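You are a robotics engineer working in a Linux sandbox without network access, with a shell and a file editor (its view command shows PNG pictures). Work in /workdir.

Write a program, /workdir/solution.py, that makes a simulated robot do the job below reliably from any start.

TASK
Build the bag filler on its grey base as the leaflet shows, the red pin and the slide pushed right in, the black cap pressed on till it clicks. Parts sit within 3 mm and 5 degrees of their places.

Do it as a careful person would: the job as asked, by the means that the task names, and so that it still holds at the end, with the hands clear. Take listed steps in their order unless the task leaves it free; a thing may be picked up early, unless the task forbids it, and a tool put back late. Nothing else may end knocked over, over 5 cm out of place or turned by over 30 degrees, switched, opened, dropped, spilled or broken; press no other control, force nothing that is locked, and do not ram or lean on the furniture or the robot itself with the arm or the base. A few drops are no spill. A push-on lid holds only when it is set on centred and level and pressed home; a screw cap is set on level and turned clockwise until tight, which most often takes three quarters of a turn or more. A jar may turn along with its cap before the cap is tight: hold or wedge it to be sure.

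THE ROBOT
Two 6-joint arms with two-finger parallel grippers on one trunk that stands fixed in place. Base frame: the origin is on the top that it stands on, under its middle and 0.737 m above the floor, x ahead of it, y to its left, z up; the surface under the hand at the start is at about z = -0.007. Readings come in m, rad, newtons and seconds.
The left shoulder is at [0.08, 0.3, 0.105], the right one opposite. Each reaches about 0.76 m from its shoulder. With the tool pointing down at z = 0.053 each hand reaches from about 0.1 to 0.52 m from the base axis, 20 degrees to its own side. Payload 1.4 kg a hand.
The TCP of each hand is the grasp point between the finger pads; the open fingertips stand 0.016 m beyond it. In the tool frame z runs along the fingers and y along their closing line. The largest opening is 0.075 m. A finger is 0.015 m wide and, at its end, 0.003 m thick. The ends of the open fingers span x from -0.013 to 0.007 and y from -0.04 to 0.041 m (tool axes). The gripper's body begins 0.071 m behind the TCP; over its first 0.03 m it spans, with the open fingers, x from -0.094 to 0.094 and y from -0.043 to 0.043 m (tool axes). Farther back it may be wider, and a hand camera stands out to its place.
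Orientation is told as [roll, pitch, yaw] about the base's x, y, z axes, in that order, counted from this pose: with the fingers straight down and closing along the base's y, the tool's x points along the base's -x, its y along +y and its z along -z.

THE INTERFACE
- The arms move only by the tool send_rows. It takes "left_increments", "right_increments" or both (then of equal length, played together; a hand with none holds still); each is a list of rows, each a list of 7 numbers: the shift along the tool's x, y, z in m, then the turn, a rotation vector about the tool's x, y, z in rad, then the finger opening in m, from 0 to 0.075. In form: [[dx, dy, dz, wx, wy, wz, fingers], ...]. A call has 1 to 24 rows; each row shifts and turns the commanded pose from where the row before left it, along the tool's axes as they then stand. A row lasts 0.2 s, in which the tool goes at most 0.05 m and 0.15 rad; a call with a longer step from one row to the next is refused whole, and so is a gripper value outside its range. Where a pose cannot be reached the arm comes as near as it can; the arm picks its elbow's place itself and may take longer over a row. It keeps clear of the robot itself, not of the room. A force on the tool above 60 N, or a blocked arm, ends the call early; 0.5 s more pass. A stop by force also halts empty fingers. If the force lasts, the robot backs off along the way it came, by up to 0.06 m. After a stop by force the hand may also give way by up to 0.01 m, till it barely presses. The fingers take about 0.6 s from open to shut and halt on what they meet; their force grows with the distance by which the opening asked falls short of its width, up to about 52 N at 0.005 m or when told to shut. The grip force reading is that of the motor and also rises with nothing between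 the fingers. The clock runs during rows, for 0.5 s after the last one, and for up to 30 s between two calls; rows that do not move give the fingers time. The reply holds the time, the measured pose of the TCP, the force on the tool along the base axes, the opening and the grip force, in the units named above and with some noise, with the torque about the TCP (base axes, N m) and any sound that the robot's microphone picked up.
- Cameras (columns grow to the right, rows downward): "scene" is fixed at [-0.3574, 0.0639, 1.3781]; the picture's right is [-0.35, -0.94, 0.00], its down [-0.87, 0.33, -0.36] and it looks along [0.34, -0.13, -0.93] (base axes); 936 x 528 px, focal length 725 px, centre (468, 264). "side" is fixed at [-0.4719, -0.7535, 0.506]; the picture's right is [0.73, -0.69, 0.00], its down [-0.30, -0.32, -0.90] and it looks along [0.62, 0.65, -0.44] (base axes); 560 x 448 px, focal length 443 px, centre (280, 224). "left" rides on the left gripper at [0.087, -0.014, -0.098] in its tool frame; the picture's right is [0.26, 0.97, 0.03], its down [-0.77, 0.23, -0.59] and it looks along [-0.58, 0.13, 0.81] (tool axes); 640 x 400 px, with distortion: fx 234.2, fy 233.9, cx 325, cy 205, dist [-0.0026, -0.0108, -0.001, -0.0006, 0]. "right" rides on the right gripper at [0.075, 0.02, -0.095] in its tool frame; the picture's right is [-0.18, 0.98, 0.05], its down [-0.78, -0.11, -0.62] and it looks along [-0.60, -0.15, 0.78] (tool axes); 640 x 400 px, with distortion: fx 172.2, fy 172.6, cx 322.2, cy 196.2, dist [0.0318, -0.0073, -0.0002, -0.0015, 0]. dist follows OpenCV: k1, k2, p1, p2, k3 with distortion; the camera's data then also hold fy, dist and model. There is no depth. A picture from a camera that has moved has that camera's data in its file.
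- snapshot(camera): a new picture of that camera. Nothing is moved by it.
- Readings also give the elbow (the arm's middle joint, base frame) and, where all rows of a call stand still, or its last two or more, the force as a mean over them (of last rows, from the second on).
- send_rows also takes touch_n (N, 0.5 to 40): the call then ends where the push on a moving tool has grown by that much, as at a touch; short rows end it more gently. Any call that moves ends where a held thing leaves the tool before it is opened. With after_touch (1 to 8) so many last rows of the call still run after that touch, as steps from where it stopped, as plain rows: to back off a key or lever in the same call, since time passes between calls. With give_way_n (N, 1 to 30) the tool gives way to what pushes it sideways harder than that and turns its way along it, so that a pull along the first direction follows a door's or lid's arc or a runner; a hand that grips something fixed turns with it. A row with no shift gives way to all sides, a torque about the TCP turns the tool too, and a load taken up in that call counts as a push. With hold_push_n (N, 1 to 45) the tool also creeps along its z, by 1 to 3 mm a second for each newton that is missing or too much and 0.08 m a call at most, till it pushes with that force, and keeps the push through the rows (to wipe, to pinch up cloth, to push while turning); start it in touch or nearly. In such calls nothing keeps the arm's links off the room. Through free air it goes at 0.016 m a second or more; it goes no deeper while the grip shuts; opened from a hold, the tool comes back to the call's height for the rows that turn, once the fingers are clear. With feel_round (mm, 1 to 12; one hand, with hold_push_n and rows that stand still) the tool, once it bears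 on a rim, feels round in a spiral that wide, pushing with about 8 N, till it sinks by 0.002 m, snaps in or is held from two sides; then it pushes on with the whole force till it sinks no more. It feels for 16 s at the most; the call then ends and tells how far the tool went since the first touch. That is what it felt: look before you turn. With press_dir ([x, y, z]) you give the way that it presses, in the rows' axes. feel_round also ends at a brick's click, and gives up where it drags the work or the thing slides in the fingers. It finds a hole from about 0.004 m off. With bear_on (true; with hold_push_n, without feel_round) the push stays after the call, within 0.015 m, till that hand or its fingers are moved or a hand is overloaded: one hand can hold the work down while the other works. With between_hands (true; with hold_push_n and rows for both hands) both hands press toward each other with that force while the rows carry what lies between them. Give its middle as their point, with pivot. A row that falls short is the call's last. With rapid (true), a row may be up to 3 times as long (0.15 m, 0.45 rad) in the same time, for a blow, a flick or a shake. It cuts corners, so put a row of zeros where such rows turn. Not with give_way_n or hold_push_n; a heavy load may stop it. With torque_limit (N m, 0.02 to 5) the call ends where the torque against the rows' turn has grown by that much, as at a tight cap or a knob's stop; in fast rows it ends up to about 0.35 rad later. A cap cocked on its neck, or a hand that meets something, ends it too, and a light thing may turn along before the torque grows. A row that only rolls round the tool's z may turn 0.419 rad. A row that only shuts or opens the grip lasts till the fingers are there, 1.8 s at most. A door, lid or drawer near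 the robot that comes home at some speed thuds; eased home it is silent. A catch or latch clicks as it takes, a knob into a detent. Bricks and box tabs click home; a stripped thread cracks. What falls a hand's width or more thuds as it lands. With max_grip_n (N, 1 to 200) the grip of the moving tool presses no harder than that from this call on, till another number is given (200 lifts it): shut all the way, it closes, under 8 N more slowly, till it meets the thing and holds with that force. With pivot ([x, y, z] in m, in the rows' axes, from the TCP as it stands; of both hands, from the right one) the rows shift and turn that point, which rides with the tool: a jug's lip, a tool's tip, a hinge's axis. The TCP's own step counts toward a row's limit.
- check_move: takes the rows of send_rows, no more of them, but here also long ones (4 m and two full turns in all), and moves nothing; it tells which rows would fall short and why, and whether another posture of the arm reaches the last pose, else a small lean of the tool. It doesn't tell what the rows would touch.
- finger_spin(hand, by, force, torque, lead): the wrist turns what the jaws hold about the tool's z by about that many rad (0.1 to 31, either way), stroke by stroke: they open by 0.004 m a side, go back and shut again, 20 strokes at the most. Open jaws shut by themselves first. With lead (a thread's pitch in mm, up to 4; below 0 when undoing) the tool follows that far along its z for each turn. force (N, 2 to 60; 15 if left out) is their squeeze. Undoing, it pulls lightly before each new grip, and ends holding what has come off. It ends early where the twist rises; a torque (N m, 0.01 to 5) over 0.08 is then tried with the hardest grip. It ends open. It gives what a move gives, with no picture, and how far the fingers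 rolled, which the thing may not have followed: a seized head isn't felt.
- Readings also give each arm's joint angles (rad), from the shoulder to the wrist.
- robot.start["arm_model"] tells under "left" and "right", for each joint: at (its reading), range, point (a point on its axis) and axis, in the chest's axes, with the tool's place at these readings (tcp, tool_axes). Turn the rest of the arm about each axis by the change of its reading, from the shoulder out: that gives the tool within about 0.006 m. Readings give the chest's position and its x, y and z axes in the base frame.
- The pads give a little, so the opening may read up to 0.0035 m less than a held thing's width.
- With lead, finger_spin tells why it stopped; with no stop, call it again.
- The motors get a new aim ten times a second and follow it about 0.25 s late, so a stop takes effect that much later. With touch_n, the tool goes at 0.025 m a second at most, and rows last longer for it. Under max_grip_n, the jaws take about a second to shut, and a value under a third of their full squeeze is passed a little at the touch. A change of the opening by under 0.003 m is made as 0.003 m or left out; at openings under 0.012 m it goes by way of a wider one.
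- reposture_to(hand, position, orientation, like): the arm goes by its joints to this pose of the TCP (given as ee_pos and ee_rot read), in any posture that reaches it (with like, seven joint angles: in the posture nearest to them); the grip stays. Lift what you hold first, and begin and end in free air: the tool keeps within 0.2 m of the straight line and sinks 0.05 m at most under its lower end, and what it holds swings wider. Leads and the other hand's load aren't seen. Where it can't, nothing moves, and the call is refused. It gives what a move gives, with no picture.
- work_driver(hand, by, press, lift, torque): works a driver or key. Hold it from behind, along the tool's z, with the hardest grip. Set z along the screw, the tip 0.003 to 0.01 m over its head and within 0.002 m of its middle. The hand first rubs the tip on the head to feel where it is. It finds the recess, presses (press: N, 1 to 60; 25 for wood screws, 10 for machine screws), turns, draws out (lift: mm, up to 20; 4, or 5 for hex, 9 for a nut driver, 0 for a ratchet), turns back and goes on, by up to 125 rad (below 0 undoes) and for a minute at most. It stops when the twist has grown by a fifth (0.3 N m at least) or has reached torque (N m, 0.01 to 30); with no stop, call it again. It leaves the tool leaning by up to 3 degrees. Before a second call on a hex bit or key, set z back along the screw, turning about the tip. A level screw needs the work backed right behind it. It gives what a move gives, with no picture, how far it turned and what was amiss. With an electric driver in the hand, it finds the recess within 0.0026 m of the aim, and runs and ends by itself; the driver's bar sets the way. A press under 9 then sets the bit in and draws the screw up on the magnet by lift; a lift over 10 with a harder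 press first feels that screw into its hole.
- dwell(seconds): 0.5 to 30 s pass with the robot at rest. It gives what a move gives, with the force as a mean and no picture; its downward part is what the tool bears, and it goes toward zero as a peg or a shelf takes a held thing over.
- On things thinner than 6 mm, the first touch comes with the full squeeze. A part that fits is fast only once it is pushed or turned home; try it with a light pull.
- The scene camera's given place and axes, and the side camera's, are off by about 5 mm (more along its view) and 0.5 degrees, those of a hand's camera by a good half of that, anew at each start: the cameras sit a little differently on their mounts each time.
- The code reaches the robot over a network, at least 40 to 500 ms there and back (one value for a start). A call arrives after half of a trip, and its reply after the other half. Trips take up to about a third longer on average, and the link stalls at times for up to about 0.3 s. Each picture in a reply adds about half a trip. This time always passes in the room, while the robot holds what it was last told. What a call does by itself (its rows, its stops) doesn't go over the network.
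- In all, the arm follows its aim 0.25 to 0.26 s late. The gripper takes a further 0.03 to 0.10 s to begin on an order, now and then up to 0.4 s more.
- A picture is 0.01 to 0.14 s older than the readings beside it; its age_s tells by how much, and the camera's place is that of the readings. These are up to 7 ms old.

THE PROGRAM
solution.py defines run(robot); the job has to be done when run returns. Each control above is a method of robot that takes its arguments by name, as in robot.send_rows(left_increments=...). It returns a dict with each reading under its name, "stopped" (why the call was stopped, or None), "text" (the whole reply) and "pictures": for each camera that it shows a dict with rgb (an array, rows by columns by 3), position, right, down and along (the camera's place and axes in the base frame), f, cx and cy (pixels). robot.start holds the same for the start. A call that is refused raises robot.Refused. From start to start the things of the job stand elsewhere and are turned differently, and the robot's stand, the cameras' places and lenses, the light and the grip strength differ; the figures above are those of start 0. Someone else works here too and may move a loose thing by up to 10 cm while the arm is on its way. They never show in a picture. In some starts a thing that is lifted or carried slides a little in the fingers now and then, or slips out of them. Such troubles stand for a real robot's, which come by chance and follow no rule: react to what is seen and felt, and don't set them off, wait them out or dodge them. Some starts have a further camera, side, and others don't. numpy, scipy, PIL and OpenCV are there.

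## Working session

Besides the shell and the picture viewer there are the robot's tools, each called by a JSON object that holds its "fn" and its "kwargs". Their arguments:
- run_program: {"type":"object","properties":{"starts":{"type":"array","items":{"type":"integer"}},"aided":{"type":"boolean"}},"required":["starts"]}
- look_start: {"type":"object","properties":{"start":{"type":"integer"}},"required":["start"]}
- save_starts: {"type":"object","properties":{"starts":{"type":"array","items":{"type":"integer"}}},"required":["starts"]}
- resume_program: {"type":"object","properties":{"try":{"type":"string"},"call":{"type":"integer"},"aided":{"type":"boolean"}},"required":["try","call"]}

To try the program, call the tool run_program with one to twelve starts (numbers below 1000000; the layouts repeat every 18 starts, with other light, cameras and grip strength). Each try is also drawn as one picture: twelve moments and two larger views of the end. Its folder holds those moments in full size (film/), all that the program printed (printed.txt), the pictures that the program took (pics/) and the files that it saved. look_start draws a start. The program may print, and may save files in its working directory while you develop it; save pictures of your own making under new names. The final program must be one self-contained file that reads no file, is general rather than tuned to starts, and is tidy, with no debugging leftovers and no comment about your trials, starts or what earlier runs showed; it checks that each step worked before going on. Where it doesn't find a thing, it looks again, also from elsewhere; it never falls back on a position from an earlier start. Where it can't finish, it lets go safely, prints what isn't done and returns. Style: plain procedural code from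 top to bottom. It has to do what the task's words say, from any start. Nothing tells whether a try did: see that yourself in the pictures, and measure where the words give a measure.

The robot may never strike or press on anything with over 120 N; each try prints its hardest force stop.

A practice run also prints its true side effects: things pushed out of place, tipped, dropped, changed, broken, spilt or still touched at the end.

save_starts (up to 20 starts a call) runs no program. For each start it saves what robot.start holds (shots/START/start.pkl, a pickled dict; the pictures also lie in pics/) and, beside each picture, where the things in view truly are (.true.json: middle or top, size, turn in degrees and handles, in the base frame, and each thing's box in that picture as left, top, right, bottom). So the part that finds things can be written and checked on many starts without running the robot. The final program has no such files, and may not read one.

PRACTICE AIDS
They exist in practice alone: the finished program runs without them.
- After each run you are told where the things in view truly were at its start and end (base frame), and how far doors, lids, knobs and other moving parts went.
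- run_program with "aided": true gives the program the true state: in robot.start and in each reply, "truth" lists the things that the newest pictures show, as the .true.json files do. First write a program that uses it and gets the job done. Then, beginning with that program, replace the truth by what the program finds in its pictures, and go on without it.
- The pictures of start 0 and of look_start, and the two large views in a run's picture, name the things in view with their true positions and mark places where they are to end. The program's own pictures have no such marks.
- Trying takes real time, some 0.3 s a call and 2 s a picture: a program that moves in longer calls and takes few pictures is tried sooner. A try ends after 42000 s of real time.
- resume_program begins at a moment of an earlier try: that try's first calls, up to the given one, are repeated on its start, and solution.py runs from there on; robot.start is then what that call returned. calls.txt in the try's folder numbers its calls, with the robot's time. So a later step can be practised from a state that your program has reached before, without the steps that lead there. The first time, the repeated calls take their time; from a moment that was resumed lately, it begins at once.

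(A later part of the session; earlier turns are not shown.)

```bash
cd /workdir/dev; cat p4_world.py p5_fit.py
```

```text
# ---------------------------------------------------------------- what is believed about the world
# Every thing and camera has a pose in its parent's frame. Each arm has a fixed error and a changing play in every
# joint. One Kalman filter holds the errors of all these, six numbers each.

ARM_ERRORS = [hand + kind for hand in HANDS for kind in (" error", " play")]
NODES = ARM_ERRORS + ["left camera", "right camera", "scene camera", "table"] + list(BODY)
SLOT = {name: slice(6 * i, 6 * i + 6) for i, name in enumerate(NODES)}
JOINT_ERROR = np.radians([0.4, 0.4, 0.4, 2.0, 2.5, 3.5])
JOINT_PLAY = np.radians([0.1, 0.1, 0.12, 0.35, 0.35, 0.35])


def spread(x, y, z, about_x, about_y, about_z):
    """Standard deviations given in mm and degrees."""
    return np.r_[np.array([x, y, z]) * MM, np.radians([about_x, about_y, about_z])]


def new_world(robot):
    world = {"robot": robot, "parent": {}, "value": {}, "cov": np.zeros((6 * len(NODES),) * 2), "read": {},
             "aim": {}, "opening": {}, "jaws": {}, "mount": {}, "built": ["base"], "dice": np.random.default_rng(0)}
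    for hand in HANDS:
        world["read"][hand] = world["aim"][hand] = read_pose(robot.start, hand)
        world["jaws"][hand] = 0.075
        world["opening"][hand] = robot.start[hand + "_opening"]
        world["mount"][hand] = inv(world["read"][hand]) @ view_of(robot.start["pictures"][hand])["pose"]
        believe(world, hand + " error", None, np.zeros(6), JOINT_ERROR)
        believe(world, hand + " play", None, np.zeros(6), JOINT_PLAY)
        believe(world, hand + " camera", hand, world["mount"][hand], spread(3.5, 2.5, 3.5, 0.3, 0.3, 0.3))
    believe(world, "scene camera", None, view_of(robot.start["pictures"]["scene"])["pose"], spread(5, 5, 9, .5, .5, .5))
    believe(world, "table", None, shift(0, 0, -0.005), spread(0, 0, 5, 0, 0, 0))
    return world


def believe(world, name, parent, value, deviations):
    """Sets a belief anew, apart from all others."""
    world["parent"][name], world["value"][name] = parent, value
    world["cov"][SLOT[name], :] = world["cov"][:, SLOT[name]] = 0
    world["cov"][SLOT[name], SLOT[name]] = np.diag(deviations ** 2)


def doubt(world, name, deviations, about=None):
    """Makes a belief less sure, along its parent's axes; turns are about its origin or a point of the parent."""
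    lever = np.eye(6)
    if about is not None:
        lever[:3, 3:] = np.cross(np.eye(3), world["value"][name][:3, 3] - about).T
    world["cov"][SLOT[name], SLOT[name]] += lever @ np.diag(deviations ** 2) @ lever.T


def joint_error(world, hand):
    return world["value"][hand + " error"] + world["value"][hand + " play"]


def true_joints(world, hand):
    return joints_for(hand, world["read"][hand]) + joint_error(world, hand)


def where(world, name):
    """The pose of a thing, camera or hand in the robot's base frame."""
    if name is None:
        return np.eye(4)
    if name in HANDS:
        return tool_pose(name, true_joints(world, name))
    return where(world, world["parent"][name]) @ world["value"][name]


def influence(world, name):
    """How each error of the filter moves the named pose: rows of velocity at the origin, then of spin."""
    if name in HANDS:
        result = np.zeros((6, len(world["cov"])))
        links = link_poses(name, true_joints(world, name))
        screws = np.array([np.r_[np.cross(p[:3, 3], p[:3, axis]), p[:3, axis]] for p, axis in zip(links, AXES)]).T
        result[:, SLOT[name + " error"]] = result[:, SLOT[name + " play"]] = screws
        return result
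    if name is None:
        return np.zeros((6, len(world["cov"])))
    result = influence(world, world["parent"][name])
    result[:, SLOT[name]] = own_influence(world, name)
    return result


def own_influence(world, name):
    axes, origin = where(world, world["parent"][name])[:3, :3], where(world, name)[:3, 3]
    return np.block([[axes, np.cross(origin, axes.T).T], [np.zeros((3, 3)), axes]])


def corrected(world, step):
    """A copy of the world with its errors changed by the step."""
    values = {name: value + step[SLOT[name]] if name in ARM_ERRORS else nudged(value, step[SLOT[name]])
              for name, value in world["value"].items()}
    return {**world, "value": values}


def attach(world, name, parent):
    """Makes a thing ride on another parent from now on, where it is and as surely as that is known."""
    pose, relative = where(world, name), influence(world, name) - influence(world, parent)
    world["parent"][name], world["value"][name] = parent, inv(where(world, parent)) @ pose
    change = np.eye(len(world["cov"]))
    change[SLOT[name]] = np.linalg.solve(own_influence(world, name), relative)
    world["cov"] = change @ world["cov"] @ change.T


def learn(world, name, rows, misses, deviations):
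    """Takes in that combinations (rows) of a thing's own six errors amount to the misses."""
    full = np.zeros((len(rows), len(world["cov"])))
    full[:, SLOT[name]] = rows
    gain = world["cov"] @ full.T @ np.linalg.inv(full @ world["cov"] @ full.T + np.diag(np.square(deviations)))
    world["value"] = corrected(world, gain @ misses)["value"]
    world["cov"] = world["cov"] - gain @ full @ world["cov"]


def note_hand(world, hand, pose):
    """Takes in a new reading of the hand's pose. The play in its joints is forgotten as they move."""
    moved = np.abs(joints_for(hand, pose) - joints_for(hand, world["read"][hand])).max()
    kept, slot = np.exp(-moved / 0.6), SLOT[hand + " play"]
    world["read"][hand] = pose
    world["value"][hand + " play"] = world["value"][hand + " play"] * kept
    world["cov"][slot, :] *= kept
    world["cov"][:, slot] *= kept
    doubt(world, hand + " play", JOINT_PLAY * np.sqrt(1 - kept ** 2))


def placed(world, leave_out=()):
    """All things whose place is known, as (body, pose)."""
    return [(BODY[name], where(world, name)) for name in BODY if name in world["value"] and name not in leave_out]


def gripper(pose, opening):
    return [(FINGER[side], pose @ shift(0, side * opening / 2, 0)) for side in FINGER] + [(PALM, pose)]


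def arm_links(world, hand):
    return list(zip(ARM_LINKS, link_poses(hand, true_joints(world, hand))))


# ---------------------------------------------------------------- fitting known shapes to a picture

def blockers(world, view):
    """Everything that may hide a thing from this camera, as (body, pose)."""
    things = placed(world) + STAND
    for hand in HANDS:
        things += gripper(where(world, hand), world["opening"][hand])
        things += arm_links(world, hand)[:2 if view["camera"] == hand + " camera" else None]
    return things


def visible_edges(view, camera, body, pose, things, most=400):
    """The body's edge points and tangents, in its own frame, that the camera sees past the things."""
    points, tangents, outward = all_edges(body, apply(inv(pose), camera[:3, 3]))
    seen = in_picture(view, project(view, apply(inv(camera) @ pose, points)))
    seen[seen] = unhidden(camera[:3, 3], apply(pose, points[seen] + 0.25 * MM * outward[seen]), things)
    keep = np.flatnonzero(seen)[::seen.sum() // most + 1]
    return points[keep], tangents[keep]


def edge_pixels(view, camera, pose, points, tangents):
    """Pixels and normals of edge points, and how far a small motion of the body shifts each along its normal."""
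    outer = apply(pose, points)
    pixels = project(view, apply(inv(camera), outer))
    rates = (project(view, apply(inv(camera), outer[:, None] + 1e-5 * np.eye(3))) - pixels[:, None]) / 1e-5
    normals = unit(np.einsum("nk,nkj->nj", tangents @ pose[:3, :3].T, rates))[:, ::-1] * [1, -1]
    across = np.einsum("nkj,nj->nk", rates, normals)
    return pixels, normals, np.hstack([across, np.cross(outer, across)])


def nearest_edges(view, pixels, normals, width):
    """The offset of the best edge near each point, and a weight from 0 to 1."""
    offsets, strength = edge_offsets(view, pixels, normals, int(2.5 * width) + 1)
    weights = strength * np.exp(-0.5 * (offsets / width) ** 2)
    best = np.arange(len(pixels)), weights.argmax(1)
    return offsets[best], weights[best]


def edge_directions(tone, blur):
    """A picture of the edges' directions as doubled angles, of length near 1 on a clear edge."""
    tone = cv2.GaussianBlur(tone, (0, 0), 0.7)
    dx, dy = cv2.Sobel(tone, -1, 1, 0) / 8, cv2.Sobel(tone, -1, 0, 1) / 8
    xx, xy, yy = (dx * dx).sum(2), (dx * dy).sum(2), (dy * dy).sum(2)
    return cv2.GaussianBlur(np.dstack([xx - yy, 2 * xy]) / (xx + yy + 5)[..., None], (0, 0), blur)


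def edge_agreement(directions, pixels, normals):
    """How well the picture's edges run along the given ones, for each set of pixels."""
    found = cv2.remap(directions, pixels.astype(np.float32), None, cv2.INTER_NEAREST)
    doubled = np.stack([normals[:, 0] ** 2 - normals[:, 1] ** 2, 2 * normals[:, 0] * normals[:, 1]], -1)
    return found.reshape(len(found), -1) @ doubled.ravel().astype(np.float32) / len(normals)


def first_guesses(world, view, pieces, count):
    """Tries the pieces, as one rigid whole, all over the range that the filter allows; gives the best steps."""
    camera = where(world, view["camera"])
    outer = np.vstack([apply(where(world, name) @ offset, points) for name, offset, points, _ in pieces])
    found = [edge_pixels(view, camera, where(world, name) @ offset, *edges) for name, offset, *edges in pieces]
    some = slice(None, None, len(outer) // 160 + 1)
    outer, normals, rows = outer[some], np.vstack([f[1] for f in found])[some], np.vstack([f[2] for f in found])[some]
    relative = influence(world, pieces[0][0]) - influence(world, view["camera"])
    variances, modes = np.linalg.eigh(relative @ world["cov"] @ relative.T)
    modes = modes * np.sqrt(np.maximum(variances, 1e-14))
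    sizes, mix = np.linalg.eigh((rows @ modes).T @ (rows @ modes) / len(rows))
    modes, sizes = modes @ mix, np.sqrt(np.maximum(sizes, 1e-9))
    spacing = 1.3
    while np.prod(2 * np.floor(3.3 * sizes / spacing) + 1) > 40000:
        spacing *= 1.1
    grid = np.stack(np.meshgrid(*[np.arange(-(3.3 * s // spacing), 3.3 * s // spacing + 1) * spacing / s
                                  for s in sizes]), -1).reshape(-1, 6)
    grid = grid[np.linalg.norm(grid, axis=1) < 3.5]
    twists = grid @ modes.T
    moved = outer + twists[:, None, :3] + np.cross(twists[:, None, 3:], outer)
    pixels = project(view, apply(inv(camera), moved).astype(np.float32))
    scores = edge_agreement(edge_directions(view["tone"], 0.55 * spacing), pixels, normals)
    scores = scores - 0.004 * (grid ** 2).sum(1)
    to_step = world["cov"] @ relative.T @ np.linalg.pinv(relative @ world["cov"] @ relative.T, 1e-10)
    steps = []
    while len(steps) < count and np.isfinite(scores.max()):
        steps.append(to_step @ twists[scores.argmax()])
        scores[np.linalg.norm((grid - grid[scores.argmax()]) * sizes, axis=1) < max(2.5, 1.5 * spacing)] = -np.inf
    return steps, spacing


def settle_fit(world, view, pieces, step, widths):
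    """Draws the pieces' edges onto the picture's. Gives the step, what it tells, and each piece's edge weights."""
    for width in widths:
        trial = corrected(world, step)
        camera, on_camera = where(trial, view["camera"]), influence(trial, view["camera"])
        information, pull, matches = 0, 0, []
        for name, offset, points, tangents in pieces:
            pixels, normals, rows = edge_pixels(view, camera, where(trial, name) @ offset, points, tangents)
            offsets, weights = nearest_edges(view, pixels, normals, width)
            matches.append(weights)
            weighted = rows.T * weights * min(1.0, 40 / len(points)) / 0.5 ** 2
            relative = influence(trial, name) - on_camera
            information = information + relative.T @ (weighted @ rows) @ relative
            pull = pull + relative.T @ (weighted @ offsets)
        after = np.linalg.solve(np.eye(len(step)) + world["cov"] @ information, world["cov"])
        step = after @ (pull + information @ step)
    return step, (after + after.T) / 2, matches


def edge_pieces(world, view, shapes):
    """The visible edges of shapes given as (name of what carries it, offset from that, body)."""
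    camera, things = where(world, view["camera"]), blockers(world, view)
    pieces = [(name, offset, *visible_edges(view, camera, body, where(world, name) @ offset, things))
              for name, offset, body in shapes]
    return [piece for piece in pieces if len(piece[2]) >= 12]


def fit(world, view, shapes):
    """Fits the shapes to the picture. Gives how well their edges match, from 0 to 1, and the world with that fit."""
    pieces = edge_pieces(world, view, shapes)
    if not pieces:
        return 0.0, world
    steps, spacing = first_guesses(world, view, pieces, 4)
    inverse, tried = np.linalg.pinv(world["cov"], 1e-11, hermitian=True), []
    for step in steps:
        pieces = edge_pieces(corrected(world, step), view, shapes)
        if pieces:
            step, _, matches = settle_fit(world, view, pieces, step, [1.3 * spacing, spacing, 1.3, 1.0, 1.0])
            tried.append((np.concatenate(matches).mean() - 0.004 * step @ inverse @ step, step))
    step = max(tried, key=lambda t: t[0])[1] if tried else steps[0]
    pieces = edge_pieces(corrected(world, step), view, shapes)
    if not pieces:
        return 0.0, world
    step, cov, matches = settle_fit(world, view, pieces, step, [1.0] * 4)
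    return np.concatenate(matches).mean(), {**corrected(world, step), "cov": cov}


def shapes_of(names):
    return [(name, np.eye(4), BODY[name]) for name in names]


def fit_fingers(world, view, hand):
    """Finds how the hand's camera sits, from the fingers that it sees."""
    shapes = [(hand, shift(0, side * world["opening"][hand] / 2, 0), FINGER[side]) for side in FINGER]
    match, fitted = fit(world, view, shapes)
    if match > 0.55:
        world.update(fitted)
    return match
```

```bash
cd /workdir/dev; cat p6_room.py p7_move.py p8_look.py
```

```text
# ---------------------------------------------------------------- room to move

def balls(radius, centres):
    return np.c_[np.array(centres, float), np.full(len(centres), radius)] * MM


LINK_BALLS = {1: balls(52, [(0, 0, z) for z in range(130, 280, 45)]),
              2: balls(48, [(x, 0, 55) for x in range(0, 250, 49)]),
              3: balls(46, [(35, 0, 10), (74, 0, 0), (74, 0, 40)])}
PALM_BALLS = np.vstack([balls(26, [(x, y, -80) for x in (-75, -44, -12) for y in (-28, 0, 28)]),
                        balls(41, [(-44, 0, -115), (-44, 0, -150)])])
BAY = solid([box(-900, -500, -900, 500, -50, 900), box(-900, 1200, 105, 500, -50, 900),
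             box(590, 1200, -125, 105, -50, 280)], plain=True, spacing=100)
TABLE = solid([box(-2000, 2000, -2000, 2000, -500, 0)], plain=True, spacing=500)


def hand_balls(world, hand, opening):
    """Balls that cover the gripper and its camera, in the tool's frame."""
    camera = world["mount"][hand][:3, 3] / MM
    fingers = [FINGER[side]["skin"] / MM + [0, side * opening / MM / 2, 0] for side in FINGER]
    stalk = np.linspace(camera, (-11, 0, -135), 5)
    return np.vstack([PALM_BALLS, balls(28, [camera]), balls(16, stalk), balls(0, np.vstack(fingers))])


def held_by(world, hand):
    return next((name for name in BODY if world["parent"].get(name) == hand), None)


def surroundings(world, leave_out=()):
    """All that stands still, as (body, pose). The side wall of the leaflet's bay lies beyond all things."""
    things = placed(world, list(leave_out) + [held_by(world, hand) for hand in HANDS]) + STAND
    if "leaflet" in world["value"]:
        bay = where(world, "leaflet")
        middles = [apply(pose, body["middle"]) for body, pose in things]
        things.append((BAY, bay @ shift(min(0.0, apply(inv(bay), middles)[:, 0].min() + 0.41), 0, 0)))
    return things + [(TABLE, where(world, "table"))]


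def other_arm(world, hand):
    other = OTHER[hand]
    held = held_by(world, other)
    return (gripper(where(world, other), world["opening"][other]) + arm_links(world, other)
            + [(CAMERA, where(world, other + " camera"))] + ([(BODY[held], where(world, held))] if held else []))


def gaps(things, points, radii, far=0.05):
    """For each set of balls, the least gap to the things, up to far."""
    flat, reach = points.reshape(-1, 3), np.broadcast_to(radii, points.shape[:-1]).ravel()
    result, squares = np.full(len(flat), far), np.einsum("ij,ij->i", flat, flat)
    for body, pose in things:
        middle = apply(pose, body["middle"])
        near = np.flatnonzero(squares - 2 * flat @ middle + middle @ middle < (body["radius"] + reach + far) ** 2)
        if len(near):
            result[near] = np.minimum(result[near], distance(body, apply(inv(pose), flat[near])) - reach[near])
    return result.reshape(points.shape[:-1]).min(-1)


def room(hand, joints, carried, things):
    """For each row of joint angles, the least gap between the things and the arm with the balls that it carries."""
    links = link_poses(hand, joints)
    ends = apply(links[-1], carried[:, :3])
    points = np.concatenate([ends] + [apply(links[i], b[:, :3]) for i, b in LINK_BALLS.items()], 1)
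    result = gaps(things, points, np.concatenate([carried[:, 3]] + [b[:, 3] for b in LINK_BALLS.values()]))
    for link, low, high, radius in ((0, -0.11, 0.0, 0.062), (1, 0.0, 0.264, 0.052)):
        local = (ends - links[link][:, None, :3, 3]) @ links[link][:, :3, :3]
        local[..., 2] -= np.clip(local[..., 2], low, high)
        result = np.minimum(result, (np.linalg.norm(local, axis=2) - carried[:, 3]).min(1) - radius)
    return result


def carried_by(world, hand, opening):
    carried, held = hand_balls(world, hand, opening), held_by(world, hand)
    if held:
        carried = np.vstack([carried, balls(0, apply(world["value"][held], BODY[held]["skin"]) / MM)])
    return carried


def densely(start, end, step=0.02):
    return np.linspace(start, end, int(np.abs(end - start).max() / step) + 2)


def route(world, hand, goal, opening):
    """Corners of a free way, in joint angles, from where the arm is to the goal; None if none is found."""
    ends = np.array([true_joints(world, hand), goal])
    carried = carried_by(world, hand, max(opening, world["opening"][hand]))
    things = surroundings(world) + other_arm(world, hand) + [(TABLE, where(world, "table") @ shift(0, 0, 0.02))]
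    tight, places = room(hand, ends, carried, things) - 1.5 * MM, tool_pose(hand, ends)[:, :3, 3]

    def free(joints):
        away = np.linalg.norm(tool_pose(hand, joints)[:, None, :3, 3] - places, axis=2)
        return room(hand, joints, carried, things) > np.minimum((tight + 0.12 * away).min(1), 0.018)

    if free(densely(*ends, 0.04)).all():
        return ends
    for width in (0.5, 1.0, 1.5):
        share = np.clip(world["dice"].uniform(-0.4, 1.4, (160, 1)), 0, 1)
        detour = world["dice"].normal([0, -0.3, -0.15, 0.1, 0, 0], [0.2, 0.3, 0.3, 0.3, 0.2, 0.2], (160, 6))
        nodes = ends[0] + share * (ends[1] - ends[0]) + width * detour * world["dice"].uniform(0.3, 1, (160, 1))
        nodes = nodes[joint_room(nodes - joint_error(world, hand)) > 0.05]
        nodes = np.vstack([ends, nodes[free(nodes)]])
        lengths, checked = np.linalg.norm((nodes[:, None] - nodes) * [1, 1, 1, .6, .6, .3], axis=2) ** 1.3 + 0.1, set()
        for _ in range(120):
            before = dijkstra(lengths, indices=1, return_predecessors=True)[1]
            way = [0]
            while before[way[-1]] >= 0:
                way.append(before[way[-1]])
            if way[-1] != 1:
                break
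            for a, b in zip(way, way[1:]):
                if (a, b) not in checked and not free(densely(nodes[a], nodes[b], 0.04)).all():
                    lengths[a, b] = lengths[b, a] = np.inf
                    break
                checked.add((a, b))
            else:
                return nodes[way]
    return None


# ---------------------------------------------------------------- moving

PARKED = np.array([0.0, -0.6, 0.2, 1.4, 0.0, 0.0])


def take_in(world, reply):
    world["reply"] = reply
    for hand in HANDS:
        note_hand(world, hand, read_pose(reply, hand))
        world["opening"][hand] = reply[hand + "_opening"]


def lead(world, hand):
    """How far the commanded joint angles lie beyond the measured ones."""
    return joints_for(hand, world["aim"][hand]) - joints_for(hand, world["read"][hand])


def send(world, hand, aims, **options):
    """Commands the poses, one a row. Gives what was amiss, or None."""
    for first in range(0, len(aims), 24):
        poses = np.concatenate([world["aim"][hand][None], aims[first:first + 24]])
        rows = np.c_[between(np.eye(4), inv(poses[:-1]) @ poses[1:]), np.full(len(poses) - 1, world["jaws"][hand])]
        reply = world["robot"].send_rows(**{hand + "_increments": rows.tolist()}, **options)
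        take_in(world, reply)
        amiss = reply["stopped"] or ("out of reach" if "out of reach" in reply["text"] else None)
        world["aim"][hand] = world["read"][hand] if amiss else poses[-1]
        if amiss:
            return amiss
    return None


def drive(world, hand, legs, ahead, pace=1.0, **options):
    """Plays legs, each a dense list of true joint angles, with the command so much ahead. Rests between legs."""
    aims, last = [], world["aim"][hand]
    for leg in legs:
        poses = np.concatenate([last[None], tool_pose(hand, leg - joint_error(world, hand) + ahead)])
        steps = between(poses[:-1], poses[1:])
        lengths = np.maximum(np.linalg.norm(steps[:, :3], axis=1) / 0.045, np.linalg.norm(steps[:, 3:], axis=1) / 0.135)
        ends = np.cumsum(lengths + 1e-9)
        stops = np.linspace(0, ends[-1], int(ends[-1] / pace) + 2)[1:]
        index = np.minimum(np.searchsorted(ends, stops), len(ends) - 1)
        share = 1 - (ends[index] - stops) / (lengths[index] + 1e-9)
        aims += [last] * bool(aims) + list(nudged(poses[index], steps[index] * share[:, None]))
        last = aims[-1]
    return send(world, hand, np.array(aims), **options)


def straight(hand, start, end):
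    """Joint angles along the straight way between two tool poses."""
    return joints_for(hand, nudged(start, np.linspace(0, 1, 25)[1:, None] * between(start, end)))


def reachable(world, hand, joints, spare=0.0):
    return joint_room(joints - joint_error(world, hand)) > spare


def missed_by(world, hand, pose):
    """How far the hand is from the pose, with a degree counted as a millimetre and a half."""
    miss = between(where(world, hand), pose)
    return np.linalg.norm(miss * [1, 1, 1, 0.085, 0.085, 0.085])


def glide(world, hand, pose, within=1.5 * MM, pace=0.5):
    """Goes straight to the pose, and makes up for the joints' sag until it is there. Tells whether it is."""
    for _ in range(4):
        if missed_by(world, hand, pose) < within:
            break
        leg = straight(hand, where(world, hand), pose)
        ahead = np.clip(lead(world, hand), -0.06, 0.06)
        if not reachable(world, hand, leg).all() or drive(world, hand, [leg], ahead, pace):
            return False
    return missed_by(world, hand, pose) < within + 4 * MM


def travel(world, hand, goal, opening=None):
    """Takes the arm round all obstacles to the joint angles. Tells whether it got there."""
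    world["jaws"][hand] = world["jaws"][hand] if opening is None else opening
    for _ in range(3):
        if np.abs(lead(world, hand)).max() > 0.05:
            world["aim"][hand] = world["read"][hand]
        corners = route(world, hand, goal, world["jaws"][hand])
        if corners is not None:
            legs = [densely(a, b) for a, b in zip(corners, corners[1:])]
            if not drive(world, hand, legs, np.zeros(6)):
                return True
    return False


def park(world, hand):
    return np.abs(true_joints(world, hand) - PARKED).max() < 0.2 or travel(world, hand, PARKED)


def set_jaws(world, hand, opening, **options):
    world["jaws"][hand] = opening
    send(world, hand, world["aim"][hand][None], **options)


STIFFNESS = np.array([80.0, 80, 80, 10, 10, 10])
SHAKE = np.radians([0.4, 0.8, -0.8, 0.8, -0.5, 0.5])


def exert(world, hand, poses, ahead, forces=np.zeros(3), point=np.zeros(3), shake=0.0):
    """Commands true tool poses, one a row, with the lead that makes a point of the tool press with the forces.

    A shake, given row by row, keeps the joints from sticking."""
    joints = joints_for(hand, poses)
    if np.isnan(joints).any():
        return "out of reach"
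    links, points = link_poses(hand, joints), apply(poses, point[None])[:, 0]
    torques = np.stack([(np.cross(p[:, :3, axis], points - p[:, :3, 3]) * forces).sum(1) for p, axis in zip(links, AXES)], 1)
    shakes = (shake * (-1.0) ** np.arange(len(poses)))[:, None] * SHAKE
    commands = joints - joint_error(world, hand) + ahead + torques / STIFFNESS + shakes
    return send(world, hand, tool_pose(hand, np.clip(commands, LOWEST, HIGHEST)))


# ---------------------------------------------------------------- looking

def see(world, camera):
    view = {**view_of(world["robot"].snapshot(camera=camera)["pictures"][camera]), "camera": camera + " camera"}
    if camera in HANDS:
        note_hand(world, camera, view["pose"] @ inv(world["mount"][camera]))
    return view


def recognise(world, view, names, least=0.45):
    """Corrects the beliefs by the picture if it shows these things about where they should be. Tells whether."""
    match, fitted = fit(world, view, shapes_of(names))
    if match >= least:
        world.update(fitted)
    return match >= least


def viewpoint(world, hand, points, sides, far):
    """Joint angles from which the camera sees the points well, from about so far off toward one of the sides.

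    Gives their cost too, which is inf where there are none."""
    dice, target, count = world["dice"], points.mean(0), 4000
    joints = dice.uniform([0, 0, 0, 0.1, -1.3, -1.7], [0, 0, 0, 1.9, 1.3, 1.7], (count, 6))
    joints[:, 0] = np.arctan2(*(target - shoulder(hand))[1::-1])
    axes, mount = tool_pose(hand, joints)[:, :3, :3], world["value"][hand + " camera"]
    rays = axes @ mount[:3, :3] @ unit(np.array([0, -0.3, 1]))
    spans = far * np.exp(dice.uniform(-0.15, 0.8, count))
    joints = joints_for(hand, pose_of(axes, target - rays * spans[:, None] - axes @ mount[:3, 3]))
    costs = (8 * (1 - (-rays @ unit(np.array(sides, float)).T).max(1)) + 3 * np.abs(np.log(spans / far))
             + 0.12 * np.abs(joints - true_joints(world, hand)).sum(1))
    best = np.flatnonzero(reachable(world, hand, joints, 0.08))
    best = best[np.argsort(costs[best])][:400]
    things = surroundings(world) + other_arm(world, hand)
    if len(best):
        best = best[room(hand, joints[best], carried_by(world, hand, 0.075), things) > 0.025][:40]
    for i in best:
        tool = tool_pose(hand, joints[i])
        eye = (tool @ mount)[:3, 3]
        costs[i] += 5 * (1 - unhidden(eye, points + 0.02 * unit(eye - points), things + gripper(tool, 0.075)).mean())
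    return min([(costs[i], joints[i]) for i in best], key=lambda pair: pair[0], default=(np.inf, None))


def outline_of(world, name):
    return apply(where(world, name), thinned(BODY[name]["skin"], BODY[name]["radius"] / 2))


def look_at(world, hands, points, sides, far):
    """A picture of the points by whichever of the hands can take it best, or None."""
    options = [(*viewpoint(world, hand, points, sides, far), hand) for hand in hands]
    for cost, joints, hand in sorted(options, key=lambda option: option[0]):
        if np.isfinite(cost) and travel(world, hand, joints, 0.075):
            return see(world, hand)
    return None
```

```bash
cd /workdir/dev; cat p9_grips.py p11_steps.py harness.py build.py m3.py
```

```text
# ---------------------------------------------------------------- where each part goes and how it may be held

def about_z(count):
    return turn(2, np.arange(count) * 2 * np.pi / count)


def grips(point, heading, width, most, cost=0.0, best=0, frame=np.eye(4)):
    """Ways to pinch a point (mm), closing along a heading in the frame's xy plane, tilted by up to most degrees."""
    level = shift(np.array(point) * MM) @ frame @ turn(2, np.radians(heading - 90)) @ turn(1, np.pi)
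    return [{"pose": level @ turn(2, flip) @ turn(1, np.radians(tilt)) @ shift(0, 0, -depth * MM), "width": width * MM,
             "opening": min(75, width + spare) * MM, "cost": cost + extra + ((abs(tilt) - best) / 45) ** 2}
            for flip in (0, np.pi) for tilt in range(-most, most + 1, 8)
            for depth, spare, extra in ((8, 22, 0), (8, 13, 0.2), (11, 10, 0.7))]


def place(parent, origin, depth, symmetry, holds, axes=np.eye(4), way=UP, short=0):
    """A part's pose on its parent. It comes in against the way, over the depth, and is let go so much short (mm)."""
    return {"parent": parent, "pose": shift(np.array(origin) * MM) @ axes, "depth": depth * MM, "way": np.array(way),
            "short": short * MM, "turns": about_z(symmetry), "grips": sum(holds, [])}


PARTS = {
    "dish": place("base", (20, -42, 10.3), 3.2, 2, [grips((x, 0, 15), 90, 56, 48, abs(x) / 40) for x in (0, -22, 22)]
                  + [grips((44.5, 0, 15), 0, 1, 48, 1.2), grips((0, 27.5, 15), 90, 1, 48, 1.2)]),
    "column": place("base", (-55.2, 35.2, 10.3), 49.7, 2,
                    [grips((0, 0, 132), heading, 20, 80, best=25) for heading in (0, 90)]
                    + [grips((0, 0, 80), heading, 20, 96, 0.3, best=60) for heading in (0, 90)]),
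    "pin": place("base", (-55.2, 4.5, 33.5), 39, 36, [grips((0, 0, 6), 0, 18, 72, best=30, frame=turn(0, np.pi / 2))],
                 turn(0, -np.pi / 2), (0, -1, 0), short=20),
    "head": place("column", (0, 0, 85), 61, 1,
                  [grips((0, 0, 62), 0, 30.8, 48), grips((0, 0, 48), 90, 30.8, 56, 0.5)]
                  + [grips((46.5, y, 45), 0, 7.7, 48, 1.5) for y in (-27, 27)] + [grips((104.2, -20, 45), 0, 7.7, 48, 2)]),
    "cap": place("column", (0, 0, 158), 10, 24, [grips((0, 0, 12), 90, 28, 48)]),
    "spout": place("head", (75.3, -77.2, -27), 34, 24, [grips((0, 0, 46), 90, 54, 56)]),
    "slide": place("head", (75.3, 0.6, 31.8), 20.7, 1, [grips((0, -51, 33), 90, 11, 48), grips((0, -51, 33), 0, 26.6, 48, 0.5)]),
    "cover": place("head", (75.3, 0, 52.5), 11.5, 2, [grips((0, 0, 17.5), heading, 47.2, 48) for heading in range(0, 180, 20)]),
    "hopper": place("cover", (0, 0, 5.1), 17, 24, [grips((47, 0, 76), 0, 2, 56)]),
    "lid": place("hopper", (0, 0, 78), 6, 24, [grips((0, 0, 22), 90, 19, 48)]),
}
BACK = shift(0, 0, -0.045)
HOVER = 0.015


def goal_of(world, name):
    """Where the part belongs; a parent that is not built yet counts as built."""
    parent = PARTS[name]["parent"]
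    below = where(world, parent) if parent in world["built"] else goal_of(world, parent)
    return below @ PARTS[name]["pose"]


def way_out(world, name):
    return where(world, "base")[:3, :3] @ PARTS[name]["way"]


def usable_grips(world, name):
    """The part's grips in which nothing but the pads touches it."""
    def clear(grip):
        carried = hand_balls(world, "left", grip["width"] + 5 * MM)
        return gaps([(BODY[name], np.eye(4))], apply(grip["pose"], carried[:, :3]), carried[:, 3]) > 0.3 * MM
    return [grip for grip in PARTS[name]["grips"] if clear(grip)]


def site(world, hand, name, holds, poses, lift):
    """What it costs to hold the part in each grip at each pose, and to move it by the lift from there.

    Gives the costs by pose, grip and symmetric turn, as far as reach goes, and the tool poses."""
    tools = poses[:, None, None] @ PARTS[name]["turns"] @ np.array([grip["pose"] for grip in holds])[:, None]
    joints = joints_for(hand, np.array([tools, tools @ BACK, shift(lift) @ tools])) - joint_error(world, hand)
    spare = joint_room(joints).min(0)
    strain = np.nan_to_num(joints[0] / [4, 3, 9, 9, 1.5, 3.5]) ** 2
    costs = np.where(spare > 0.06, strain.sum(-1) + 3 * np.maximum(0.25 - spare, 0), np.inf)
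    return {"costs": costs, "tools": tools, "poses": poses, "lift": lift, "checked": np.zeros(costs.shape, bool)}


def cramped(world, hand, name, grip, pose, tool, lift, things):
    """The added cost of working there between the things: none where there is ample room, inf where none."""
    stages = np.array([tool, tool @ shift(0, 0, -0.015), tool @ BACK, shift(lift) @ tool])
    carried = hand_balls(world, hand, grip["opening"])
    free = room(hand, joints_for(hand, stages), carried, things)
    beside = gaps([(BODY[name], pose)], apply(stages[:3], carried[:, :3]), carried[:, 3]).min()
    raised = gaps([thing for thing in things if thing[0] is not TABLE], apply(stages[3], carried[:, :3]), carried[:, 3])
    if min(free.min(), beside) < 1 * MM:
        return np.inf
    return (max(0.0, 1 - min(raised, free[1]) / 0.012) ** 2 + max(0.0, 1 - beside / 0.006) ** 2
            + 0.5 * max(0.0, 1 - free.min() / 0.004) ** 2)


def free_spots(world, name):
    """Upright poses of the part on free table between the arms, at all turns that differ."""
    body, things = BODY[name], surroundings(world, [name])[:-1]
    spots = np.array([(x, y, 0) for x in np.arange(0.14, 0.47, 0.03) for y in np.arange(-0.21, 0.52, 0.03)])
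    spots = spots[spots[:, 1] > min(pose[1, 3] for _, pose in placed(world))]
    turns = turn(2, np.arange(0, 359 / len(PARTS[name]["turns"]), 30) * np.pi / 180)
    poses = (where(world, "table") @ shift(spots)[:, None] @ turns @ shift(-body["middle"] * [1, 1, 0])).reshape(-1, 4, 4)
    footprint = np.vstack([body["skin"], body["skin"] * [1, 1, 0], body["skin"] * [0.5, 0.5, 0]])
    poses = poses[gaps(things, apply(poses, thinned(footprint, 0.015)), 0.0) > 0.025]
    return poses[world["dice"].permutation(len(poses))[:160]]


def plan_carry(world, name, barred=()):
    """The best way to take the part to its place, or to a spot from which a new grip can take it there.

    Gives the hand, the grip, the part's pose as seen from that grip, and that of the spot if there is one."""
    holds, things = usable_grips(world, name), surroundings(world, [name])
    prices = np.array([grip["cost"] for grip in holds])
    way, short = way_out(world, name), PARTS[name]["short"]
    stops = {"here": (where(world, name)[None], UP * 0.05), "spot": (free_spots(world, name), UP * 0.04),
             "there": (shift(way * short) @ goal_of(world, name)[None], way * (PARTS[name]["depth"] - short + HOVER))}
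    sites = {(hand, key): site(world, hand, name, holds, *stop) for hand in HANDS for key, stop in stops.items()}
    hands = list(HANDS)
    for _ in range(4000):
        cost = {key: np.array([sites[hand, key]["costs"].min(2) for hand in hands]) for key in stops}
        direct = cost["here"] + 1.5 * (cost["there"] + prices)
        first, second = cost["here"] + cost["spot"] + prices, cost["spot"] + 1.5 * (cost["there"] + prices)
        by_spot = first.min((0, 2)) + second.min((0, 2)) + 1.5
        if direct.min() <= by_spot.min(initial=np.inf):
            h, _, g = np.unravel_index(direct.argmin(), direct.shape)
            total, visits = direct.min(), [(h, "there", 0, g), (h, "here", 0, g)]
        else:
            spot = by_spot.argmin()
            (h, g), (h2, g2) = (np.unravel_index(c[:, spot].argmin(), c[:, spot].shape) for c in (first, second))
            total, visits = by_spot.min(), [(h2, "there", 0, g2), (h, "here", 0, g), (h2, "spot", spot, g2), (h, "spot", spot, g)]
        if not np.isfinite(total):
            return None
        for visit_hand, key, p, visit_grip in visits:
            at = sites[hands[visit_hand], key]
            index = p, visit_grip, at["costs"][p, visit_grip].argmin()
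            if not at["checked"][index]:
                at["checked"][index] = True
                at["costs"][index] += cramped(world, hands[visit_hand], name, holds[visit_grip], at["poses"][p],
                                              at["tools"][index], at["lift"], things)
                break
        else:
            tools = {key: sites[hands[h], key]["tools"][p, g, sites[hands[h], key]["costs"][p, g].argmin()]
                     for visit_hand, key, p, visit_grip in visits if (visit_hand, visit_grip) == (h, g)}
            end = "there" if len(visits) == 2 else "spot"
            return {"hand": hands[h], "grip": holds[g], "cost": total, "direct": end == "there",
                    "start": tools["here"] @ inv(holds[g]["pose"]), "end": tools[end] @ inv(holds[g]["pose"])}
    return None


# ---------------------------------------------------------------- taking and setting down

def rest_on(world, name, parent, pose, deviations):
    """Makes the thing ride on the parent, and takes in that it lies in this pose there, within the deviations."""
    attach(world, name, parent)
    learn(world, name, np.eye(6), between(world["value"][name], pose), deviations)


def squeeze(world, hand, name, grip):
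    """Shuts the fingers on the part, which centres it between them. Tells whether they hold it."""
    set_jaws(world, hand, 0.0)
    if not -4 * MM < world["opening"][hand] - grip["width"] < 3 * MM:
        return False
    pads = np.array([0, 0, 0.008])
    attach(world, name, hand)
    doubt(world, name, spread(0.7, 3, 0.7, 4, 1.5, 4), pads)
    held = world["value"][name]
    grip_now = held @ grip["pose"]
    rows = np.array([np.r_[0, 1, 0, np.cross(pads - held[:3, 3], (0, 1, 0))], np.eye(6)[3], np.eye(6)[5]])
    learn(world, name, rows, np.array([-apply(grip_now, pads)[1], -grip_now[2, 1], grip_now[0, 1]]), [0.4 * MM, 0.015, 0.015])
    return True


def pick(world, name, plan):
    """Takes the part as planned and lifts it. Tells whether the hand has it."""
    hand, grip = plan["hand"], plan["grip"]
    world["value"][name] = inv(where(world, world["parent"][name])) @ plan["start"]
    if not travel(world, hand, joints_for(hand, plan["start"] @ grip["pose"] @ BACK), grip["opening"]):
        return False
    for back in (0.045, 0.022):
        glide(world, hand, where(world, name) @ grip["pose"] @ shift(0, 0, -back), 4 * MM)
        if not recognise(world, see(world, hand), [name]):
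            return False
    if not glide(world, hand, where(world, name) @ grip["pose"], pace=0.3) or not squeeze(world, hand, name, grip):
        return False
    glide(world, hand, shift(0, 0, 0.05) @ where(world, hand), 8 * MM, 0.3)
    doubt(world, name, spread(1, 0.1, 1, 0.5, 3, 0.5), np.array([0, 0, 0.008]))
    return recognise(world, see(world, hand), [name])


# ======================================================== DEV HARNESS
import pickle as _pk, time as _time, base64 as _b64, zlib as _zl, sys as _sys
np.set_printoptions(precision=1, suppress=True, linewidth=220)
U = np.array([1e3] * 3 + [57.3] * 3)
TRUE={'base':'filler base','dish':'spill dish','column':'filler column','pin':'red locking pin','head':'filler head','cap':'column cap','spout':'bag spout','slide':'portion slide','cover':'slide cover','hopper':'cracker hopper','lid':'hopper lid','board':'filler parts board','leaflet':'filler leaflet'}
DEV = {"calls": 0, "log": [], "fits": [], "pics": 0, "truth": {}, "file": None, "t0": _time.time()}
def log(*a):
    if DEV["file"] is None: DEV["file"] = open("log.txt", "w")
    print(f'[{DEV["calls"]}]', *a, file=DEV["file"], flush=True)
class Logged:
    def __init__(s, robot): s.robot, s.start, s.Refused = robot, robot.start, robot.Refused
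    def __getattr__(s, name):
        def call(**kw):
            r = getattr(s.robot, name)(**kw); DEV["calls"] += 1
            if name == "snapshot": DEV["pics"] += 1
            if r.get("truth"):
                ts = r["truth"]["things"] if isinstance(r["truth"], dict) else r["truth"]
                if name == "snapshot": DEV["truth"] = {n: t for t in ts for n, k in TRUE.items() if k == t["name"]}
            extra = [l for l in r["text"].split("\n") if l.strip() and "joints allow" not in l and not l.startswith(("left_", "right_", "clock", "chest", "stops so far"))] if name != "snapshot" else []
            if extra and not DEV.get("quiet"): log("   ", name, {k: v for k, v in kw.items() if "increments" not in k}, " | ".join(extra)[:400])
            DEV["log"].append((DEV["calls"], name, kw, {k: v for k, v in r.items() if k != "pictures"}))
            return r
        return call
def bare(world): return {k: v for k, v in world.items() if k != "robot"}
def checkpoint(world, label):
    _pk.dump(bare(world), open(f'cp_{DEV["calls"]:04d}_{label}.pkl', "wb")); log("== checkpoint", label, f'{_time.time() - DEV["t0"]:.0f}s')
def restored(robot):
    world = _pk.loads(_zl.decompress(_b64.b64decode(RESUME[1]))); world["robot"] = robot; DEV["calls"] = RESUME[0]; return world
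def true_pose(n, t):
    R = turn(2, np.radians(t['yaw']))
    if n == 'pin': R = R @ turn(0, -np.pi / 2)
    return shift(t['centre']) @ R @ shift(-BODY[n]['middle'])
def off_truth(world, n):
    t = DEV["truth"].get(n)
    if t is None or n not in world["value"]: return ""
    p = where(world, n); yaw = np.degrees(np.arctan2(p[1, 0], p[0, 0]))
    return f'{n} err {(apply(p, BODY[n]["middle"]) - t["centre"]) * 1e3} yaw {(yaw - t["yaw"] + 45) % 90 - 45:.1f} tilt {np.degrees(np.arccos(np.clip(p[2, 2], -1, 1))):.1f}/{t["tilt"]}'
_see, _fit = see, fit
def see(world, camera):
    view = _see(world, camera); view["id"] = DEV["calls"]
    if not DEV.get("nopics"):
        _pk.dump({**view, "rgb": view["rgb"].astype("u1"), "tone": None}, open(f'view_{view["id"]:04d}.pkl', "wb"))
    return view
def fit(world, view, shapes):
    match, fitted = _fit(world, view, shapes); names = [s[0] for s in shapes]
    if not DEV.get("mute"):
        small = lambda w: {k: (dict(w[k]) if isinstance(w[k], dict) else w[k].astype("f4") if k == "cov" else w[k]) for k in ("value", "parent", "read", "opening", "mount", "cov")}
        with open("fits.pkl", "ab") as f: _pk.dump((view.get("id"), names, match, small(world), {k: v for k, v in small(fitted).items() if k != "cov"}, DEV["truth"]), f)
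        log(" fit", view["camera"][:5], "+".join(names), f"{match:.2f}", "moved", between(where(world, names[0]), where(fitted, names[0])) * U, off_truth(fitted, names[0]))
    return match, fitted
def finish():
    _pk.dump(DEV["log"], open("log.pkl", "wb")); log("end", f'{_time.time() - DEV["t0"]:.0f}s', DEV["pics"], "pics")
def from_truth(world):
    ts = world["robot"].start["truth"]; ts = ts["things"] if isinstance(ts, dict) else ts
    T = {n: t for t in ts for n, k in TRUE.items() if k == t["name"]}; T = {**KNOWN, **T}
    z = T["base"]["foot_top_z"][0]; d = spread(5, 5, .3, .2, .2, 2)
    for n, t in T.items():
        p = shift(0, 0, -z) @ true_pose(n, t)
        if n in ("board", "leaflet") or abs(p[2, 3]) < 0.002: p[2, 3] = 0
        believe(world, n, "table", nudged(p, world["dice"].normal(0, 1, 6) * spread(3, 3, 0, 0, 0, 1)), d)
def state(w,h,label,ref=None):
    r=w['reply']; log(label,'pos',between(ref,w['read'][h])*U if ref is not None else '', 'lead',np.degrees(lead(w,h)),'F',np.array(r.get(h+'_mean force',r[h+'_wrist_force'])))
def off_goal(w,n):
    g=goal_of(w,n); b=where(w,'base')[:3,:3]; d=between(g,where(w,n)); return np.r_[d[:3]@b,d[3:]@b]*U
def calibrate(w):
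    for h in HANDS: fit_fingers(w,{**view_of(w['robot'].start['pictures'][h]),'camera':h+' camera'},h)
    for h in HANDS: park(w,h)
    for h in HANDS:
        for side in ((0,HANDS[h],1.5),(-1,0,0.8),(0,0,1)):
            v=look_at(w,[h],outline_of(w,'base'),[side],0.24); recognise(w,v,['base'])
        log(h,np.degrees(w['value'][h+' error']),w['value']['table'][2,3]*1e3)
        park(w,h)
"""build.py MAIN [start=N] [resume=path] -> /workdir/solution.py ; MAIN 'final' gives the clean file"""
import sys,pickle,zlib,base64,json,glob,re
os_=dict(a.split('=') for a in sys.argv[2:]); D='/workdir/dev/'
src=''.join(open(D+f+'.py').read() for f in open(D+'order.txt').read().split()).rstrip()+'\n'
if sys.argv[1]!='final':
    src+='\n'+open(D+'harness.py').read()
    K={}
    if 'start' in os_:
        sys.path.insert(0,D); import lib
        for k in lib.STARTS:
            if k%18==int(os_['start'])%18: K={**lib.truth(k),**K}
        K.update(lib.truth(int(os_['start'])))
    src+=f'KNOWN={K!r}\n'
    if 'resume' in os_:
        f=glob.glob(os_['resume'])[0]; n=int(re.search(r'cp_(\d+)',f).group(1)); print('resume call',n,f)
        src+=f"RESUME=({n},{base64.b64encode(zlib.compress(open(f,'rb').read()))!r})\n"
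    else: src+='RESUME=None\n'
    src+=open(D+sys.argv[1]+'.py').read()
compile(src,'solution.py','exec'); open('/workdir/solution.py','w').write(src)
def tool_for(w,n,gap,off=(0,0,0)):
    return shift(way_out(w,n)*gap+where(w,'base')[:3,:3]@off)@goal_of(w,n)@inv(w['value'][n])
def fetch(w,n):
    p=plan_carry(w,n); h=p['hand']; log(n,h,p['direct'],p['cost'],pick(w,n,p),w['opening'])
    S=inv(goal_of(w,n)[:3,:3])@p['end'][:3,:3]; k=np.round(np.arctan2(S[1,0],S[0,0])/(np.pi/2)); w['value'][n]=w['value'][n]@turn(2,-k*np.pi/2)
    travel(w,h,joints_for(h,tool_for(w,n,PARTS[n]['depth']+HOVER))); glide(w,h,tool_for(w,n,PARTS[n]['depth']+HOVER))
    doubt(w,n,spread(1,.1,1,.5,2,.5),np.array([0,0,.008]))
    v=see(w,h); recognise(w,v,w['built']); recognise(w,v,[n]); log('off',off_goal(w,n)); return h,p
def steady(w,h,T,ahead):
    for k in range(3):
        exert(w,h,np.array([T]*8),ahead,shake=np.array([1,1,.8,.6,.45,.3,.15,0])); ahead=lead(w,h)
        if missed_by(w,h,T)<0.001: break
    return ahead
def run(robot):
    w=restored(Logged(robot)); n='column'; h,p=fetch(w,n); D=PARTS[n]['depth']
    glide(w,h,tool_for(w,n,D+0.008),0.002); v=see(w,h); recognise(w,v,w['built']); recognise(w,v,[n]); log('off',off_goal(w,n))
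    mouth=apply(goal_of(w,n),[[0,0,D+.02],[0,0,D-.01]]); e=where(w,h+' camera')[:3,3]-mouth[0]; side=unit(np.cross(e,UP))
    v=look_at(w,[OTHER[h]],mouth,[side+UP*.4,-side+UP*.4],0.15); recognise(w,v,w['built']); recognise(w,v,[n]); log('off',off_goal(w,n))
    checkpoint(w,'near')
    T=tool_for(w,n,D+0.025); rng=np.random.default_rng(0); glide(w,h,T,0.003)
    for name,sh in [('none',[0]*8),('1',[1,1,.8,.6,.45,.3,.15,0]),('1.6',[1.6,1.3,1.1,.9,.7,.5,.3,0]),('long',list(np.linspace(1.5,.2,15))+[0]),('slow',[1,-1,-.75,.75,.55,-.55,-.4,.4,.25,-.25,0])]:
        E=[];Ls=[]
        for k in range(6):
            far=nudged(T,rng.normal(0,1,6)*spread(4,4,4,1.2,1.2,1.2)); far=nudged(T,between(T,far)*(-1)**k)
            exert(w,h,np.array([far]*3+[T]*(len(sh)+1)),np.zeros(6),shake=np.r_[0,0,0,0,sh]); E.append(off_goal(w,n)); Ls.append(np.degrees(lead(w,h)))
        log(name,'sd',np.std(E,0)*10,'lead mean',np.mean(Ls,0),'sd',np.std(Ls,0)*10)
    ahead=np.radians(np.mean(Ls,0)); way=UP; B=where(w,'base')[:3,:3]
    for k in range(8):
        side=B@unit(np.array([(1,1,0),(-1,1,0),(1,-1,0),(-1,-1,0)][k%4],float)); err=B@np.r_[rng.uniform(-1,1,2),0]*MM
        M=shift(way*D+err)@goal_of(w,n); held=inv(w['value'][n]); pt=w['value'][n][:3,3]
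        def at(up,aside,tilt): return nudged(M,np.r_[way*up*MM+side*aside*MM,np.cross(way,side)*np.radians(tilt)])@held
        glide(w,h,at(7,-2.5,6),0.003); exert(w,h,np.array([at(5,-2.5,6)]*8),ahead,shake=np.array([1,1,.8,.6,.45,.3,.15,0])); log(k,'side',side@B,'err',err@B*1e3,'hover',off_goal(w,n))
        exert(w,h,np.array([at(z,-2.5,6) for z in np.linspace(4,-4,7)]),ahead,shake=0.8); log('   touch',off_goal(w,n))
        F=-way*2+side*1.2; r=np.linspace(0,1,8)
        exert(w,h,np.array([at(-4+2*s,-2.5+4*s,6) for s in r]),ahead,F*r[:,None],pt,shake=0.8); log('   drag ',off_goal(w,n))
        r=np.linspace(0,1,12)
        exert(w,h,np.array([at(-2-3*s,1.5-s,6-7*s) for s in r]),ahead,F,pt,shake=0.8); log('   erect',off_goal(w,n))
        exert(w,h,np.array([at(-5-10*s,0,0) for s in r]),ahead,F*(1-r[:,None]),pt,shake=0.8); log('   push ',off_goal(w,n),w['reply'][h+'_wrist_force'])
        now=where(w,h); exert(w,h,np.array([shift(way*s*0.03)@now for s in r]),ahead,shake=0.5)
        if k%2: doubt(w,n,spread(.5,.1,.5,.3,1.5,.3),np.array([0,0,.008])); glide(w,h,tool_for(w,n,D+0.008),0.003); v=see(w,h); recognise(w,v,w['built']); recognise(w,v,[n])
    finish()
```

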